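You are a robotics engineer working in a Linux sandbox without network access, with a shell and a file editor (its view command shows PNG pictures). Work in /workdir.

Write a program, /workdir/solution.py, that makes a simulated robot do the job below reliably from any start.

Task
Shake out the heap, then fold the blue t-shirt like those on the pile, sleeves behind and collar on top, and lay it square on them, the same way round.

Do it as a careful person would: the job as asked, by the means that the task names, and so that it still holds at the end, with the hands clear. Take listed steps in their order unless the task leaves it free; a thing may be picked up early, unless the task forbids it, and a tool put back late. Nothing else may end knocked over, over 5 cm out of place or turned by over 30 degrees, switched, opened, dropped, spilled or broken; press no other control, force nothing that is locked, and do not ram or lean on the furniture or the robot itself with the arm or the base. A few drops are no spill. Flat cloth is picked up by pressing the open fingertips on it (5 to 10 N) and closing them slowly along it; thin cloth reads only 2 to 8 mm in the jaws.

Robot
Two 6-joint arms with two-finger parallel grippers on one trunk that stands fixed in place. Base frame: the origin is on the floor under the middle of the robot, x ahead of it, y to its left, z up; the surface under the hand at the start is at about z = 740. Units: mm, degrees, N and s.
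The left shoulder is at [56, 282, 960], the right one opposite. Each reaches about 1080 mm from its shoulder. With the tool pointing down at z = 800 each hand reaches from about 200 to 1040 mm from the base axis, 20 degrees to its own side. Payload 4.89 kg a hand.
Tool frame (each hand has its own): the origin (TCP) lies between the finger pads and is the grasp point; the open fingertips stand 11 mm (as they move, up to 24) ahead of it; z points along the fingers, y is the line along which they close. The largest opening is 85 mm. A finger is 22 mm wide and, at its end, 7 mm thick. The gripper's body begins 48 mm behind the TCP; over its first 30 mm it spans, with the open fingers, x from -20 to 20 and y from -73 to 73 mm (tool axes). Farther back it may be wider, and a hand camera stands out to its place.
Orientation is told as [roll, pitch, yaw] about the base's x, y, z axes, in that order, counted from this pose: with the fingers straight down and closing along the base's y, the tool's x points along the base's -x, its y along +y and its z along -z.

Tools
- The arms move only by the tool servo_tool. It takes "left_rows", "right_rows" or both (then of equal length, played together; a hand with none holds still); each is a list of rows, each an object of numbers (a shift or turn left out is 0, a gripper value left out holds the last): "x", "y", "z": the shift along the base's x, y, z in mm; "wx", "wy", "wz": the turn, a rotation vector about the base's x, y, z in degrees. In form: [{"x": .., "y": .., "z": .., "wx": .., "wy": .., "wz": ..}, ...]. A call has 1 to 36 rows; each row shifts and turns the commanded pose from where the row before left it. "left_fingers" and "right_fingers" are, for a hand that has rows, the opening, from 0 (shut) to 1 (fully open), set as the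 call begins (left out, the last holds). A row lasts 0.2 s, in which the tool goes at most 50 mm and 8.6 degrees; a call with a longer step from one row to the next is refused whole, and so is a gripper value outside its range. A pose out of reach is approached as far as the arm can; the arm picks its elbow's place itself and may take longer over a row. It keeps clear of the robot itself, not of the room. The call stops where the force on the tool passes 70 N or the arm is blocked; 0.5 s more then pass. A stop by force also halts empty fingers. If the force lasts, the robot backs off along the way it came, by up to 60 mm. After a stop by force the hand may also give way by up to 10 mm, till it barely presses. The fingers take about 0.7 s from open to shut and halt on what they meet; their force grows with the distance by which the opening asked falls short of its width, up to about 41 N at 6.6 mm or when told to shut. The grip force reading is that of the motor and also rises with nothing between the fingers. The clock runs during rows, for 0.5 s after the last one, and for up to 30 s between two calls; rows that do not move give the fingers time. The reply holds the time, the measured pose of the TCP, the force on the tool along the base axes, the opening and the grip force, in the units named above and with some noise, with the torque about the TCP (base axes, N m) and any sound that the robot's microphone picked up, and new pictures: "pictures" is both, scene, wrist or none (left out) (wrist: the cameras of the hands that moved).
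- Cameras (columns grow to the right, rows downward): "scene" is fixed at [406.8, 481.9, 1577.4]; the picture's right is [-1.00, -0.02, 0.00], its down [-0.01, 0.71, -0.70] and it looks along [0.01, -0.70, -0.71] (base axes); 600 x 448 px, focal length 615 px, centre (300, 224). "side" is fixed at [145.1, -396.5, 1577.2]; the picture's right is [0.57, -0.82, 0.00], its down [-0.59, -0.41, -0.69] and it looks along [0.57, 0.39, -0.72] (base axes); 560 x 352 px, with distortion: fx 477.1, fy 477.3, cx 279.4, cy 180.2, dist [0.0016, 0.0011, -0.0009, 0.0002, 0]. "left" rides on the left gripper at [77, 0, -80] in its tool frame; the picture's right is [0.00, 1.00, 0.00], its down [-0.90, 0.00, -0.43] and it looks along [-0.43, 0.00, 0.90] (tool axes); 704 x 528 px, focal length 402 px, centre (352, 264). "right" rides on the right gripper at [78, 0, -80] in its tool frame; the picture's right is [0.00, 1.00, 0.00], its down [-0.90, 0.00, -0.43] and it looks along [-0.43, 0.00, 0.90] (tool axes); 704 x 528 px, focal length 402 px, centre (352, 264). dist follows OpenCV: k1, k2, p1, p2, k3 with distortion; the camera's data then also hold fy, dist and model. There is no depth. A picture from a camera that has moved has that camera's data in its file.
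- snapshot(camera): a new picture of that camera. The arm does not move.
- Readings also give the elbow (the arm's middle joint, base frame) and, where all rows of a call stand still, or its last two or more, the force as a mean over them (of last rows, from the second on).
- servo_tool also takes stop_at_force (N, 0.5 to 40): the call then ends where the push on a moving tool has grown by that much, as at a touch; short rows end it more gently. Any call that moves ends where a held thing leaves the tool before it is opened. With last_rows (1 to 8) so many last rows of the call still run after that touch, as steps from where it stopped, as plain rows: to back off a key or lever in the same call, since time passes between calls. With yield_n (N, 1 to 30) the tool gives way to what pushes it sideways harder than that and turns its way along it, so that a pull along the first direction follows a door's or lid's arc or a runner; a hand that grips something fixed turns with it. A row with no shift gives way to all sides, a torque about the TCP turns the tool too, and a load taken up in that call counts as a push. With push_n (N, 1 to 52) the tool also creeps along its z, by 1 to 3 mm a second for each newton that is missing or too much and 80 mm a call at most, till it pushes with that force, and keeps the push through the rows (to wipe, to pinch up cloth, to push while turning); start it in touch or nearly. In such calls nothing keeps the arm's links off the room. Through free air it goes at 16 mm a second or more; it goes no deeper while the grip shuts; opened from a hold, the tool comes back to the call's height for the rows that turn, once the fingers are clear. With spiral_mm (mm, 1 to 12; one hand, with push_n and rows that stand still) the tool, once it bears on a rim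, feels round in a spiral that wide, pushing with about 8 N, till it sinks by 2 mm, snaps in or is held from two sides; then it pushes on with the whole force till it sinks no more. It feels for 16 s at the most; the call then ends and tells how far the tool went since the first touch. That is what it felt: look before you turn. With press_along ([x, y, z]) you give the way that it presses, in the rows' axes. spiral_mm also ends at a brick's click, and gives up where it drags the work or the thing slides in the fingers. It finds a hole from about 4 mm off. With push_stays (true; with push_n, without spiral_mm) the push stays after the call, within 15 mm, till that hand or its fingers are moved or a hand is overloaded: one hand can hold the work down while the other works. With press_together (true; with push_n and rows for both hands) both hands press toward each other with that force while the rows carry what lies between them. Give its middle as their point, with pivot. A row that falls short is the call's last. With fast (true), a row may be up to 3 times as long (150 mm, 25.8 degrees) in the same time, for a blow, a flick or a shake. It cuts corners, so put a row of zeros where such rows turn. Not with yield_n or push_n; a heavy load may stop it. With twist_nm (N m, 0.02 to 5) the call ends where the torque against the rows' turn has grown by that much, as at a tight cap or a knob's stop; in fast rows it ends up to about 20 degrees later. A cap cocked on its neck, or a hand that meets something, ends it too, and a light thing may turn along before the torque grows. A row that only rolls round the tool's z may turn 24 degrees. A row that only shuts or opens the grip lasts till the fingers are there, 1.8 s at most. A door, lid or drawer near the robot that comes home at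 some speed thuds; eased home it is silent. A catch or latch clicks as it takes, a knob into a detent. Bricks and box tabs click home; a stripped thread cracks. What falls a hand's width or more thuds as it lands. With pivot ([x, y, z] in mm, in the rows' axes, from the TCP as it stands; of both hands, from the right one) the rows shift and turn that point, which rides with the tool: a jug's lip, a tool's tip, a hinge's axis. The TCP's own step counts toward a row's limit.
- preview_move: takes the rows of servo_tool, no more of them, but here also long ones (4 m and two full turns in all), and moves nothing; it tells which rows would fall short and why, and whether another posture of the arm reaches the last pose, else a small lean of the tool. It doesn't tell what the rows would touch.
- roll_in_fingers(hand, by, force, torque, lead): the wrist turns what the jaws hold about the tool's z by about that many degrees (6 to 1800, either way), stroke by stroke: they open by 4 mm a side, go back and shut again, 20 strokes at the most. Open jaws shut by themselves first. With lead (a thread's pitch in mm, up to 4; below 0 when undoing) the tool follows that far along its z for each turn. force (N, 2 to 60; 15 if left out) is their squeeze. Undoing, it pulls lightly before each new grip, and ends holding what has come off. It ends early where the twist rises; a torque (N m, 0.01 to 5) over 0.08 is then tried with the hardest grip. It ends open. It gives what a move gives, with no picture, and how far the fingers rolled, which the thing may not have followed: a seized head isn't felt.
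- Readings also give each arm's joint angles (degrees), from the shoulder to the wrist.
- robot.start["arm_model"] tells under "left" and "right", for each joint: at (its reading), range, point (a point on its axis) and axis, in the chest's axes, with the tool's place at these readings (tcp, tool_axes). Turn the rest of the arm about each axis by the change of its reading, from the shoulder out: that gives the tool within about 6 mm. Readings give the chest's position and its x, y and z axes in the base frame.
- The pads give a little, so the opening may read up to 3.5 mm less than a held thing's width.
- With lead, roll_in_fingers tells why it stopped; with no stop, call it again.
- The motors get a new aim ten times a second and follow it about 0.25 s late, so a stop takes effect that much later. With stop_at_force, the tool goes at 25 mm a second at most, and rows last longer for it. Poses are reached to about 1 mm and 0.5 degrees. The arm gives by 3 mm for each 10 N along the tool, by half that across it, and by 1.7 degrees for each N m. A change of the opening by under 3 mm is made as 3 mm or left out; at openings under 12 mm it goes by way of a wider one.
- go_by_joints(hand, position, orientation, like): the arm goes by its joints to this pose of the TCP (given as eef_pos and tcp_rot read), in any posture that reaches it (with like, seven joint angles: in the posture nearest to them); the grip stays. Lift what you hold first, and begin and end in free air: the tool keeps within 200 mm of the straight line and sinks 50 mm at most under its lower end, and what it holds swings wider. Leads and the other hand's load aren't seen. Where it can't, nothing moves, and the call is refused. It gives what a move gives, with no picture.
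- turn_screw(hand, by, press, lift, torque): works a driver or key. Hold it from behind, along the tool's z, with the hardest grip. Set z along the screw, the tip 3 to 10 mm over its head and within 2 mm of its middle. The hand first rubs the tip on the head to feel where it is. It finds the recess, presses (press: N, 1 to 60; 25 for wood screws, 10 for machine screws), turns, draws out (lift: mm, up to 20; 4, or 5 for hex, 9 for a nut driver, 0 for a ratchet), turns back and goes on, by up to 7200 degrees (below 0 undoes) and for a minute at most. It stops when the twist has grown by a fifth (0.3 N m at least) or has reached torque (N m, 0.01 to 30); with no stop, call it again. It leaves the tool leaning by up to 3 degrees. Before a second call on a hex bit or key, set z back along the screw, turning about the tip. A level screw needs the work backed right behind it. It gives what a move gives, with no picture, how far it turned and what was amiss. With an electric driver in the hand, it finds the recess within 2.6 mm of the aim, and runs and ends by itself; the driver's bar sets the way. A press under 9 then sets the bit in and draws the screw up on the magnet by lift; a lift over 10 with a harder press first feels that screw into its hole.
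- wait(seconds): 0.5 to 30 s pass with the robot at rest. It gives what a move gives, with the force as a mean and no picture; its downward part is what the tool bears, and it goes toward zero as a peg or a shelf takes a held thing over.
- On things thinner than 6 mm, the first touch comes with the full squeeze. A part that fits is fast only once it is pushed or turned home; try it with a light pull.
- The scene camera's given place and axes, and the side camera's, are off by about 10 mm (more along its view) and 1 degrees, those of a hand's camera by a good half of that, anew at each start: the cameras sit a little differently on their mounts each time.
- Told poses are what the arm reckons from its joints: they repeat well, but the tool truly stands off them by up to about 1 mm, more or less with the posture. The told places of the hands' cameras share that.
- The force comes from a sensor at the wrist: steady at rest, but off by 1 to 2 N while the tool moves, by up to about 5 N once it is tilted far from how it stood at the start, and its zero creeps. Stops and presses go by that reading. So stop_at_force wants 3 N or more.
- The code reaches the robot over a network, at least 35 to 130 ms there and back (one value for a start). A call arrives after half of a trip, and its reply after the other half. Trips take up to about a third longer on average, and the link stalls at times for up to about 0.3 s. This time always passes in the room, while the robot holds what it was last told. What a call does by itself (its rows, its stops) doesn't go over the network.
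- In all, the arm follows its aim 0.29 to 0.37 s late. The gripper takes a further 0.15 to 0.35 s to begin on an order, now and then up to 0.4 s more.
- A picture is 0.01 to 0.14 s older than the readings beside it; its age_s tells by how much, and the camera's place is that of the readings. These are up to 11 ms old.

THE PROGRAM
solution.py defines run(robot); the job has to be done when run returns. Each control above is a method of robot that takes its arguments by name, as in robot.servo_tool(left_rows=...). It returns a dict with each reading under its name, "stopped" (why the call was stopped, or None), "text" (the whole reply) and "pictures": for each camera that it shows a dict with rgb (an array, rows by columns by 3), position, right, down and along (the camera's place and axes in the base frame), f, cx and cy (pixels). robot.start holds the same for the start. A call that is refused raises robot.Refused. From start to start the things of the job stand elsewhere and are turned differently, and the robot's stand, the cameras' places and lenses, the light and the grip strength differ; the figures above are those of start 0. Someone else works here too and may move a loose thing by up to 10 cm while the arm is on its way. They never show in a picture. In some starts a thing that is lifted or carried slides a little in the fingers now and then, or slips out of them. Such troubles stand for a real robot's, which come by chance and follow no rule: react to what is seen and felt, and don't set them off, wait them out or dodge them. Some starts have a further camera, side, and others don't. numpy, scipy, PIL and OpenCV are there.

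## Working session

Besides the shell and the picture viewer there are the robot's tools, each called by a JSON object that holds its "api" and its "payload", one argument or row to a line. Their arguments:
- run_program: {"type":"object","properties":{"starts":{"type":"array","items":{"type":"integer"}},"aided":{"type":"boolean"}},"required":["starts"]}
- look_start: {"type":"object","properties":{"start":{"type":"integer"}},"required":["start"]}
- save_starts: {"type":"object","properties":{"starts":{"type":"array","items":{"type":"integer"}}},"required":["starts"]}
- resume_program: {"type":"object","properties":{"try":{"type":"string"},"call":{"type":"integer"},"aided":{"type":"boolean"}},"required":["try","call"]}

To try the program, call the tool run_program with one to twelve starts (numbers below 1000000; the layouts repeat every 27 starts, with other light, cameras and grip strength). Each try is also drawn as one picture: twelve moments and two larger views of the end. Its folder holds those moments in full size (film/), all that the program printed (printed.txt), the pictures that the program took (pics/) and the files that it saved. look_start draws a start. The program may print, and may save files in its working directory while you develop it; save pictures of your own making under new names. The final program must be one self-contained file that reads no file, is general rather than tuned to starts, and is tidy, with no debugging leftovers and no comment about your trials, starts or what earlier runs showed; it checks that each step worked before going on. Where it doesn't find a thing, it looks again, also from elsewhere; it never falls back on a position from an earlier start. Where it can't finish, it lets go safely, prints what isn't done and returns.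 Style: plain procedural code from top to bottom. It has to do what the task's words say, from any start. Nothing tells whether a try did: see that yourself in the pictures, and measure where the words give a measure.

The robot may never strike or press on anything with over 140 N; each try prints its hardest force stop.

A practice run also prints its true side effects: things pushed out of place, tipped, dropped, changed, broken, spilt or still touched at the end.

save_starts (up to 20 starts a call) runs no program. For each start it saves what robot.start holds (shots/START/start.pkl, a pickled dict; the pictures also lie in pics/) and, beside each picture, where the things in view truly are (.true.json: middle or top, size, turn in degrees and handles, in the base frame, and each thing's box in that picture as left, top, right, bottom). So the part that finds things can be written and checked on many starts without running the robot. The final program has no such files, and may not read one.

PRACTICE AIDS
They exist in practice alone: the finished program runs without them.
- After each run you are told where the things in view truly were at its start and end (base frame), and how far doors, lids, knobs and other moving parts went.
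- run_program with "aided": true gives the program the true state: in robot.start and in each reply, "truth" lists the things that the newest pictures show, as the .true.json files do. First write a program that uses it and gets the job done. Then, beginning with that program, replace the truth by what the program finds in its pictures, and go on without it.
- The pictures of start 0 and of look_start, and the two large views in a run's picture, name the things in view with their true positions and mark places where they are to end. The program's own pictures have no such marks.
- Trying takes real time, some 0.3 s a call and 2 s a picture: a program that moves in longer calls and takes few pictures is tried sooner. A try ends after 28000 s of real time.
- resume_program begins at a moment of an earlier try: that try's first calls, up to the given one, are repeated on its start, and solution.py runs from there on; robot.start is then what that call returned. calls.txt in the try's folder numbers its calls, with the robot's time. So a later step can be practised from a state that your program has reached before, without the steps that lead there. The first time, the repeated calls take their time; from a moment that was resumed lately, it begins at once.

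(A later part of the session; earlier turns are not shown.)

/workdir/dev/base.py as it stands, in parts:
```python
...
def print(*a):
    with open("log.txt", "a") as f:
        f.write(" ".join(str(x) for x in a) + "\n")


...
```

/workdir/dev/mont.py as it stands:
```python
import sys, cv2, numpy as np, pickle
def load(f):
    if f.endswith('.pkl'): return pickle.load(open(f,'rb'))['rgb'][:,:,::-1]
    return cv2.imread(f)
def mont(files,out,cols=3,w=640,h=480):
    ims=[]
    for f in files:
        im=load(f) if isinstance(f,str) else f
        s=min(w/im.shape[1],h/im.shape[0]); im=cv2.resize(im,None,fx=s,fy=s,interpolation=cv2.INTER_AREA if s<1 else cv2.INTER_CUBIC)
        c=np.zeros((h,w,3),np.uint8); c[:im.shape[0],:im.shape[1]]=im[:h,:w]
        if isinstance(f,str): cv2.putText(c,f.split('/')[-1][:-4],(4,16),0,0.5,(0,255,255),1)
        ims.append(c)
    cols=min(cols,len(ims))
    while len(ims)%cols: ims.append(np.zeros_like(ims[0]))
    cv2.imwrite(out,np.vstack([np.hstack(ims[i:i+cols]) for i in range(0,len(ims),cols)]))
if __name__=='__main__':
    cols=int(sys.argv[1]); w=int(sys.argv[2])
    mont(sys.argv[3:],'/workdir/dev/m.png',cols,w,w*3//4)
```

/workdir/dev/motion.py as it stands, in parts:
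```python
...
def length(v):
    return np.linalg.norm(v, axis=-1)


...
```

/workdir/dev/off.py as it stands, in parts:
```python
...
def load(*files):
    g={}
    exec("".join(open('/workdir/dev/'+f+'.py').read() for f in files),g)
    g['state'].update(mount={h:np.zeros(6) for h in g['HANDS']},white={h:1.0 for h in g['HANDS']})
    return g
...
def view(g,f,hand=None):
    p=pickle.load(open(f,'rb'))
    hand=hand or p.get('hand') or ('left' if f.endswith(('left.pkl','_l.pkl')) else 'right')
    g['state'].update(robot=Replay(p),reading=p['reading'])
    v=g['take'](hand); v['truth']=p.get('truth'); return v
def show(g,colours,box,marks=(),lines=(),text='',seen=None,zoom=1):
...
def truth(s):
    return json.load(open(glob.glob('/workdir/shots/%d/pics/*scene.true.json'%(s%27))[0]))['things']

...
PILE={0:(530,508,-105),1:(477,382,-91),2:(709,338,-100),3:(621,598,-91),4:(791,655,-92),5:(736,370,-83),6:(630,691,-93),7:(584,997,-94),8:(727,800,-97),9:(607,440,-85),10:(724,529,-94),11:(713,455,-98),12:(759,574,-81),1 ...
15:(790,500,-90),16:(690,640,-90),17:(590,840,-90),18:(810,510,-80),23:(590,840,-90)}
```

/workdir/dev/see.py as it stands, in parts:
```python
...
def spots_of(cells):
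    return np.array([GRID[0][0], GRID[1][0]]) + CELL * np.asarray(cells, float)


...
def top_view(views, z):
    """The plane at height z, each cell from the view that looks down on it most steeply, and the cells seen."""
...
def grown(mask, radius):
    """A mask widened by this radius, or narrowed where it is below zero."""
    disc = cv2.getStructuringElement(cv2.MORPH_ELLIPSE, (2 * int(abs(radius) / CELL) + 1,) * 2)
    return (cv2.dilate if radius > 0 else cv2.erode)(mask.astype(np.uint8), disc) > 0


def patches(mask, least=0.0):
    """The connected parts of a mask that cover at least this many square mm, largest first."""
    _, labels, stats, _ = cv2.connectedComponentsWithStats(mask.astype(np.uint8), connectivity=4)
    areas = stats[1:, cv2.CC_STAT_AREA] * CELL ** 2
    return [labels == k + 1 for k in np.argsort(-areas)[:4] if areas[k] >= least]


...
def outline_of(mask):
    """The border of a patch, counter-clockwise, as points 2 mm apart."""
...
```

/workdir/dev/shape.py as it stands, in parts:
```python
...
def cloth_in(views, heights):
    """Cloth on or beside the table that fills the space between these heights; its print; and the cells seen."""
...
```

View /workdir/dev/m.png

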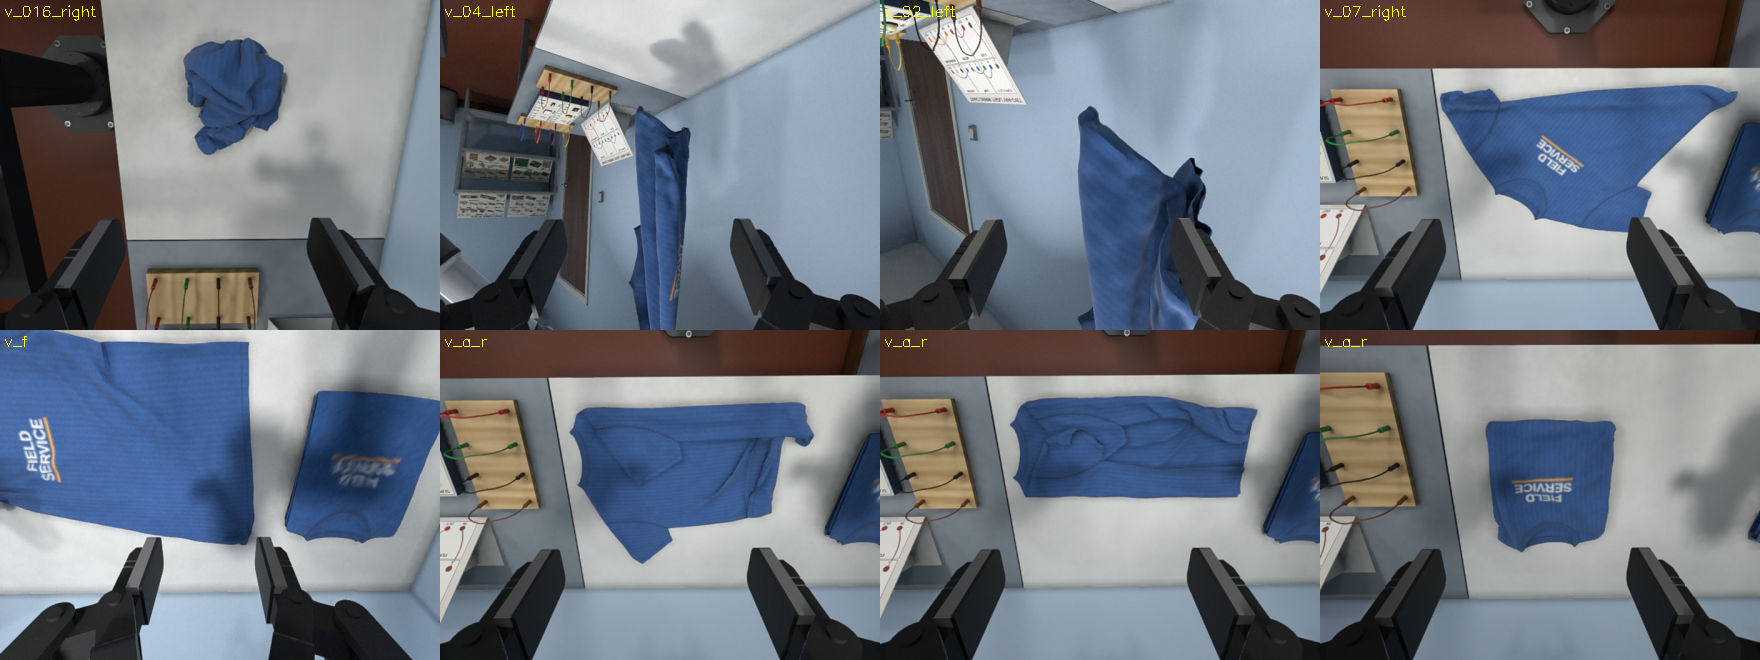

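```bash
cd /workdir/dev; cat t4.py t5.py; grep -n "pile\|folded" ../runs/032_start10/printed.txt | head; python3 -c "
import json,glob
for f in glob.glob('/workdir/shots/10/pics/*.true.json'): print(f,json.dumps(json.load(open(f))['things'])[:900])"
```

```text
from off import *
g=load('motion','see'); st=g['state']; ims=[]
out=[]
for r in sorted(glob.glob('/workdir/runs/00[56]_start*')+glob.glob('/workdir/runs/032_start*'),key=lambda s:int(s.split('start')[1])):
    st['mount']={h:np.zeros(6) for h in g['HANDS']}; st['white']={h:1.0 for h in g['HANDS']}
    V=[view(g,f) for f in sorted(glob.glob(r+'/v_0*pkl'))[:4]]
    for h in g['HANDS']:
        below=np.dstack([*np.mgrid[250:950:7, -250:550:8], np.full((100, 100), 740)])
        px = np.concatenate([c[s] for c, s in (g['sample'](v, below) for v in V if v['hand']==h)])
        w,b=np.histogram(g['blueness'](px),100,(-.25,.25),weights=px[:,0].astype(float)**4); w=g['ndimage'].uniform_filter1d(w,3); k=w.argmax()
        w2=w.copy(); w2[max(k-8,0):k+9]=0; out.append(round(w2.max()/w.max(),2))
    st['white']={h:g['white_of']([v for v in V[:4] if v['hand']==h]) for h in g['HANDS']}
    e=g['rough_table'](V[:4]); s=int(r.split('start')[1]); out.append((e-np.r_[LAY[s],LAY[s]]-[0,0,700,1220]).astype(int).tolist())
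print(max(o for o in out if not isinstance(o,list)), np.abs([o for o in out if isinstance(o,list)]).max(0))
from off import *
g=load('motion','see','shape'); st=g['state']; ims=[]
for r in sorted(glob.glob('/workdir/runs/032_start*'),key=lambda s:int(s.split('start')[1])):
    F=sorted(glob.glob(r+'/v_0*pkl'))
    if len(F)<18: continue
    st.update(pickle.load(open(F[-1],'rb'))['state'])
    for k in (14,):
        v=view(g,F[k]); P=PILE[int(r.split('start')[1])]; t=dict(centre=P,yaw=P[2],size=[286,372])
        for hs in ((762,777),):
            cl,pr,seen=g['cloth_in']([v],hs)
            m=[p for p in g['patches'](cl) if p[tuple(g['cells_of'](np.array(t['centre'][:2])))]][0]
            o=g['outline_of'](m); c=g['collar_of'](o)
            b=g['box_of'](o,c[1] if c else np.array([1.,0])); mid=b['foot']+b['axis']*b['length']/2
            e=mid-t['centre'][:2]; a=g['toward'](t['yaw']+90)
            print(r[-8:],k,hs,'collar',c and round(g['heading'](c[1])-t['yaw']-90,1),'w %.0f l %.0f dyaw %.1f dmid %.1f %.1f foot %.1f'%(b['width'],b['length'],g['heading'](b['axis'])-t['yaw']-90,e@a,e@g['left_of'](a),(b['foot']-t['centre'][:2])@a),t['size'],(pr&m).sum()*4, (g['grown'](m,6)&~seen).sum())
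        if k==14:
            col,_=g['top_view']([v],777); m=t['centre']
            box=[np.array(m[:2])+a*sx*t['size'][1]/2+g['left_of'](a)*sy*t['size'][0]/2 for sx,sy in((1,1),(1,-1),(-1,-1),(-1,1))]
            ims.append(show(g,col,(m[0]-230,m[1]-230,m[0]+230,m[1]+230),[('c',c[0])] if c else [],[np.array(box)],text=r[-7:],zoom=2))
mont(ims,'/workdir/dev/m.png',4,460,460)
/workdir/shots/10/pics/000_side.true.json [{"name": "blue t-shirt", "centre": [670.0, -36.0, 784.0], "corners": [[576.0, 30.0, 743.0], [615.0, -187.0, 747.0], [761.0, -132.0, 742.0], [729.0, 43.0, 802.0]], "top_z": 884.0, "own_corners": [[577.0, -50.0, 744.0], [680.0, -16.0, 742.0], [598.0, -169.0, 752.0], [598.0, 20.0, 741.0]], "lies_open": 0.12, "neck": [783.0, -61.0, 744.0], "box": [241, 210, 369, 356]}]
/workdir/shots/10/pics/000_scene.true.json [{"name": "blue t-shirt", "centre": [670.0, -36.0, 784.0], "corners": [[576.0, 30.0, 743.0], [615.0, -187.0, 747.0], [761.0, -132.0, 742.0], [729.0, 43.0, 802.0]], "top_z": 884.0, "own_corners": [[577.0, -50.0, 744.0], [680.0, -16.0, 742.0], [598.0, -169.0, 752.0], [598.0, 20.0, 741.0]], "lies_open": 0.12, "neck": [783.0, -61.0, 744.0], "box": [129, 268, 311, 429]}]
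/workdir/shots/10/pics/000_right.true.json [{"name": "blue t-shirt", "centre": [670.0, -36.0, 784.0], "corners": [[576.0, 30.0, 743.0], [615.0, -187.0, 747.0], [761.0, -132.0, 742.0], [729.0, 43.0, 802.0]], "top_z": 884.0, "own_corners": [[577.0, -50.0, 744.0], [680.0, -16.0, 742.0], [598.0, -169.0, 752.0], [598.0, 20.0, 741.0]], "lies_open": 0.12, "neck": [783.0, -61.0, 744.0], "box": [398, 90, 704, 335]}]
/workdir/shots/10/pics/000_left.true.json [{"name": "blue t-shirt", "centre": [670.0, -36.0, 784.0], "corners": [[576.0, 30.0, 743.0], [615.0, -187.0, 747.0], [761.0, -132.0, 742.0], [729.0, 43.0, 802.0]], "top_z": 884.0, "own_corners": [[577.0, -50.0, 744.0], [680.0, -16.0, 742.0], [598.0, -169.0, 752.0], [598.0, 20.0, 741.0]], "lies_open": 0.12, "neck": [783.0, -61.0, 744.0], "box": [0, 166, 207, 371]}]
```

```bash
cd /workdir/dev; cat > t6.py <<'E'
from off import *
g=load('motion','see','shape'); st=g['state']; ims=[]
st.update(pickle.load(open('/workdir/runs/032_start10/v_018_right.pkl','rb'))['state'])
R='/workdir/runs/'
for F in (['009_start10/v_06_left','009_start10/v_07_right'],['025_start10/v_f'],['027_start10/v_a_l','027_start10/v_a_r'],['011_start10/v_a_l','011_start10/v_a_r'],['030_start10/v_a_l','030_start10/v_a_r'],['031_start10/v_a_l','031_start10/v_a_r']):
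    V=[view(g,R+f+'.pkl','left' if f.endswith('v_f') else None) for f in F]
    cl,pr,seen=g['cloth_in'](V,[744])
    m=max(g['patches'](cl),key=lambda p:p[:,:500].sum()); o=g['outline_of'](m); c=g['collar_of'](o)
    col,_=g['top_view'](V,744)
    t=[x for x in V[-1]['truth'] if x['name']=='blue t-shirt'][0]
    marks=[(n,p) for n,p in zip('dcab',t['own_corners'])]+[('n',t['neck'])]+[('K',o[k]) for k in g['corners_of'](o)]+([('COL',c[0])] if c else [])
    print(F[0],c,(pr&m).sum()*4,m.sum()*4)
    ims.append(show(g,col,(380,-470,1100,480),marks,[o],text=F[0],zoom=1.3))
mont(ims,'/workdir/dev/m.png',3,620,470)
E
python3 t6.py
```

```text
009_start10/v_06_left (array([ 800.70886052, -217.77966915]), array([ 0.80674981, -0.59089317])) 7544 218184
025_start10/v_f None 7032 206288
027_start10/v_a_l (array([ 609.74973125, -384.55092427]), array([ 0.00413357, -0.99999146])) 0 218708
011_start10/v_a_l (array([ 590.40092869, -382.39441981]), array([-0.09274252, -0.99569012])) 0 172772
030_start10/v_a_l (array([ 593.75087273, -389.84619363]), array([-0.0934414 , -0.99562478])) 0 90504
031_start10/v_a_l (array([ 898.36149538, -173.71675278]), array([0.99351147, 0.11373197])) 7072 97340
```

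View /workdir/dev/m.png

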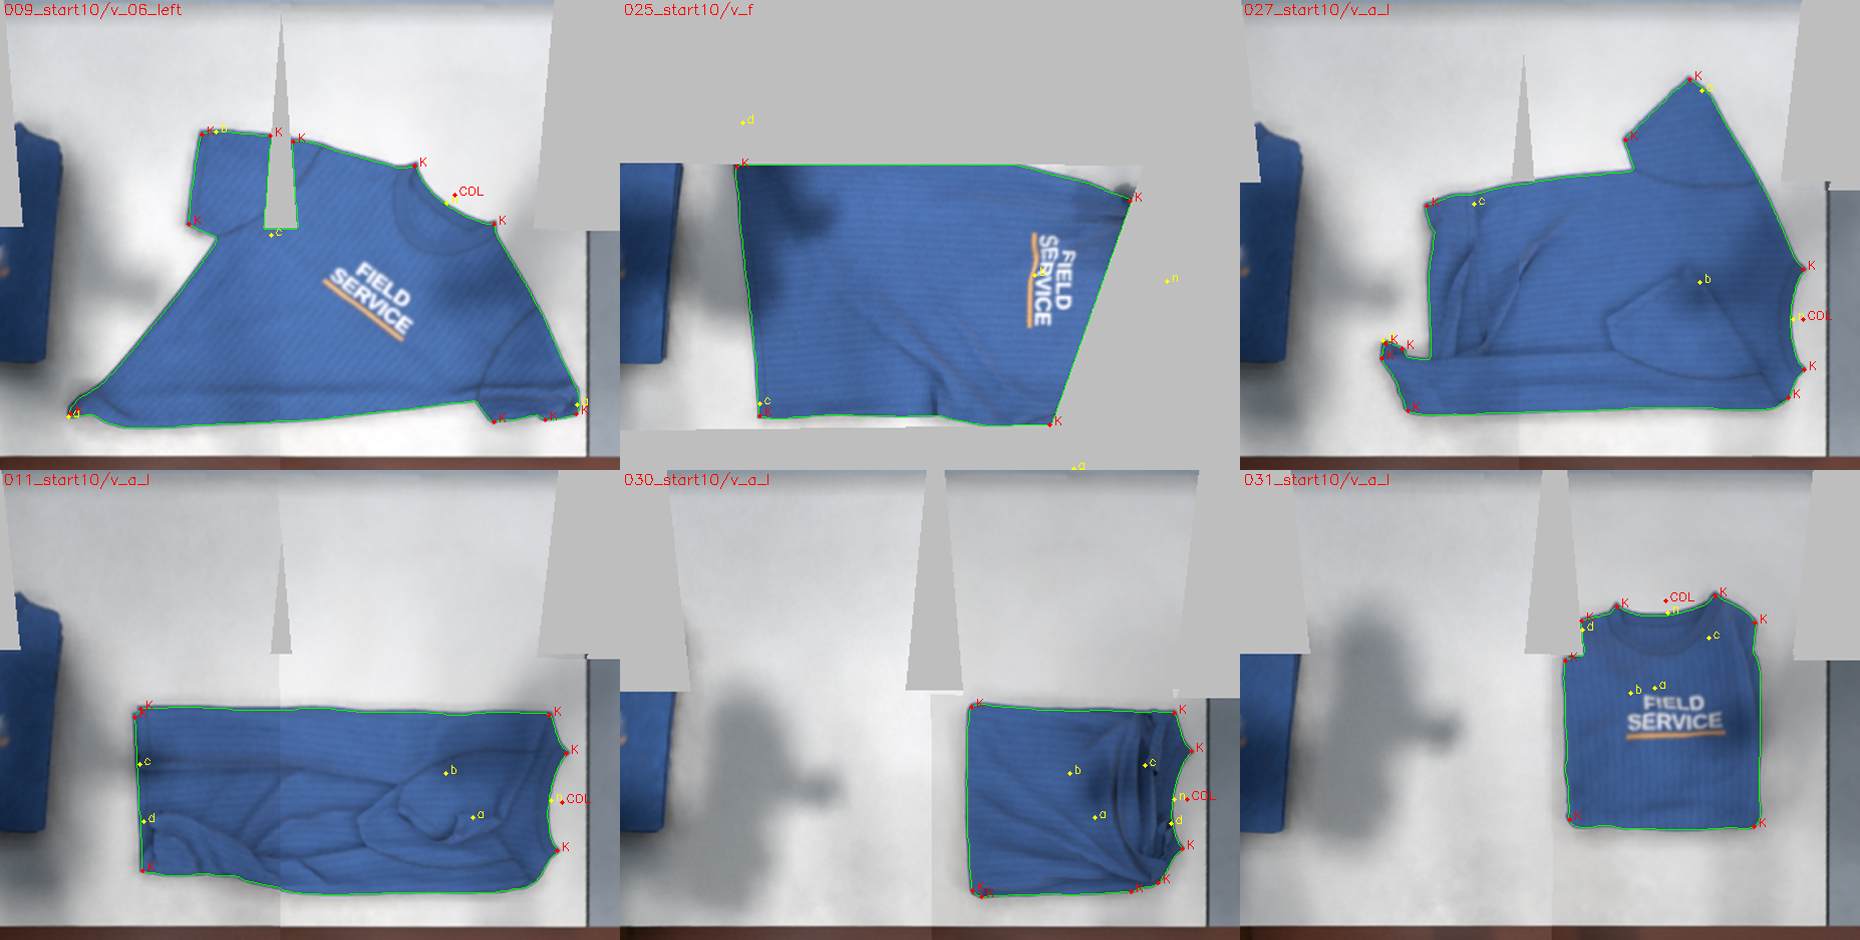

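```bash
cd /workdir/dev; cat > t7.py <<'E'
from off import *
g=load('motion','see','shape'); st=g['state']; ims=[]
globals().update({k:g[k] for k in 'length unit heading cloth_in patches outline_of spots_of grown top_view'.split()})
for r in sorted(glob.glob('/workdir/runs/032_start*'),key=lambda s:int(s.split('start')[1])):
    F=sorted(glob.glob(r+'/v_0*pkl')); s=int(r.split('start')[1])
    if len(F)<18: continue
    st.update(pickle.load(open(F[-1],'rb'))['state'])
    V=[view(g,f) for f in F]
    t=[x for x in truth(s) if x['name']=='blue t-shirt'][0]
    cl,pr,seen=cloth_in(V[:14],(762,777))
    P=patches(cl,2e4); info=[(p.sum()*4,round(p.sum()*4/np.prod(cv2.minAreaRect(outline_of(p).astype(np.float32))[1]),2),spots_of(np.argwhere(p).mean(0)).round().tolist()) for p in P]
    out=[]
    for hs in ((744,),(744,765)):
        cl,pr,seen=cloth_in([V[15]],hs)
        m=patches(cl)[0]; o=outline_of(m); c=spots_of(np.argwhere(m).mean(0))
        d=length(o-c); k=d.argmax(); d2=d.copy(); d2[length(o-o[k])<70]=0
        out.append((round(d[k]),round(d2.max()),(o[k]-t['own_corners'][2][:2]).round().tolist(),(grown(m,6)&~seen).sum()))
    print(s,info,PILE[s],out)
    col,_=top_view([V[15]],744)
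    ims.append(show(g,col,(c[0]-200,c[1]-200,c[0]+200,c[1]+200),[('a',t['own_corners'][2]),('T',o[k]),('M',c)],[o],text=s,zoom=1.8))
mont(ims,'/workdir/dev/m.png',4,360,360)
E
python3 t7.py
```

```text
0 [(np.int64(91220), np.float64(0.94), [523.0, 509.0]), (np.int64(39284), np.float64(0.74), [511.0, -86.0])] (530, 508, -105) [(153, 128, [19.0, -13.0], np.int64(0)), (148, 123, [19.0, -9.0], np.int64(0))]
2 [(np.int64(90904), np.float64(0.94), [698.0, 339.0]), (np.int64(38556), np.float64(0.74), [680.0, -250.0])] (709, 338, -100) [(153, 127, [17.0, -14.0], np.int64(0)), (147, 122, [19.0, -10.0], np.int64(0))]
4 [(np.int64(89204), np.float64(0.93), [779.0, 653.0]), (np.int64(40052), np.float64(0.67), [798.0, 56.0])] (791, 655, -92) [(157, 132, [14.0, -15.0], np.int64(0)), (152, 127, [16.0, -13.0], np.int64(0))]
7 [(np.int64(90776), np.float64(0.94), [579.0, 996.0]), (np.int64(39584), np.float64(0.72), [565.0, 450.0])] (584, 997, -94) [(165, 140, [13.0, -17.0], np.int64(25)), (159, 134, [16.0, -18.0], np.int64(27))]
8 [(np.int64(86720), np.float64(0.9), [711.0, 799.0]), (np.int64(38340), np.float64(0.72), [672.0, 278.0])] (727, 800, -97) [(154, 134, [14.0, -16.0], np.int64(264)), (149, 129, [16.0, -17.0], np.int64(258))]
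10 [(np.int64(89728), np.float64(0.94), [714.0, 527.0]), (np.int64(38300), np.float64(0.74), [675.0, -48.0])] (724, 529, -94) [(152, 127, [18.0, -15.0], np.int64(0)), (147, 123, [16.0, -9.0], np.int64(0))]
19 [(np.int64(89952), np.float64(0.94), [531.0, 439.0]), (np.int64(37852), np.float64(0.7), [497.0, -95.0])] (543, 438, -99) [(155, 131, [15.0, -8.0], np.int64(50)), (151, 126, [19.0, -6.0], np.int64(49))]
21 [(np.int64(91784), np.float64(0.94), [522.0, 330.0]), (np.int64(38544), np.float64(0.72), [499.0, -209.0])] (533, 332, -84) [(154, 133, [15.0, -12.0], np.int64(71)), (149, 129, [22.0, -10.0], np.int64(69))]
22 [(np.int64(91752), np.float64(0.94), [404.0, 548.0]), (np.int64(40448), np.float64(0.74), [515.0, -32.0])] (412, 550, -89) [(156, 130, [11.0, -20.0], np.int64(0)), (151, 125, [11.0, -17.0], np.int64(0))]
24 [(np.int64(91232), np.float64(0.95), [537.0, 520.0]), (np.int64(39816), np.float64(0.71), [588.0, 22.0])] (546, 522, -83) [(155, 130, [11.0, -19.0], np.int64(250)), (149, 125, [13.0, -18.0], np.int64(238))]
26 [(np.int64(90704), np.float64(0.93), [556.0, 942.0]), (np.int64(35544), np.float64(0.7), [562.0, 395.0])] (563, 943, -90) [(156, 141, [12.0, -16.0], np.int64(259)), (152, 135, [15.0, -17.0], np.int64(253))]
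```

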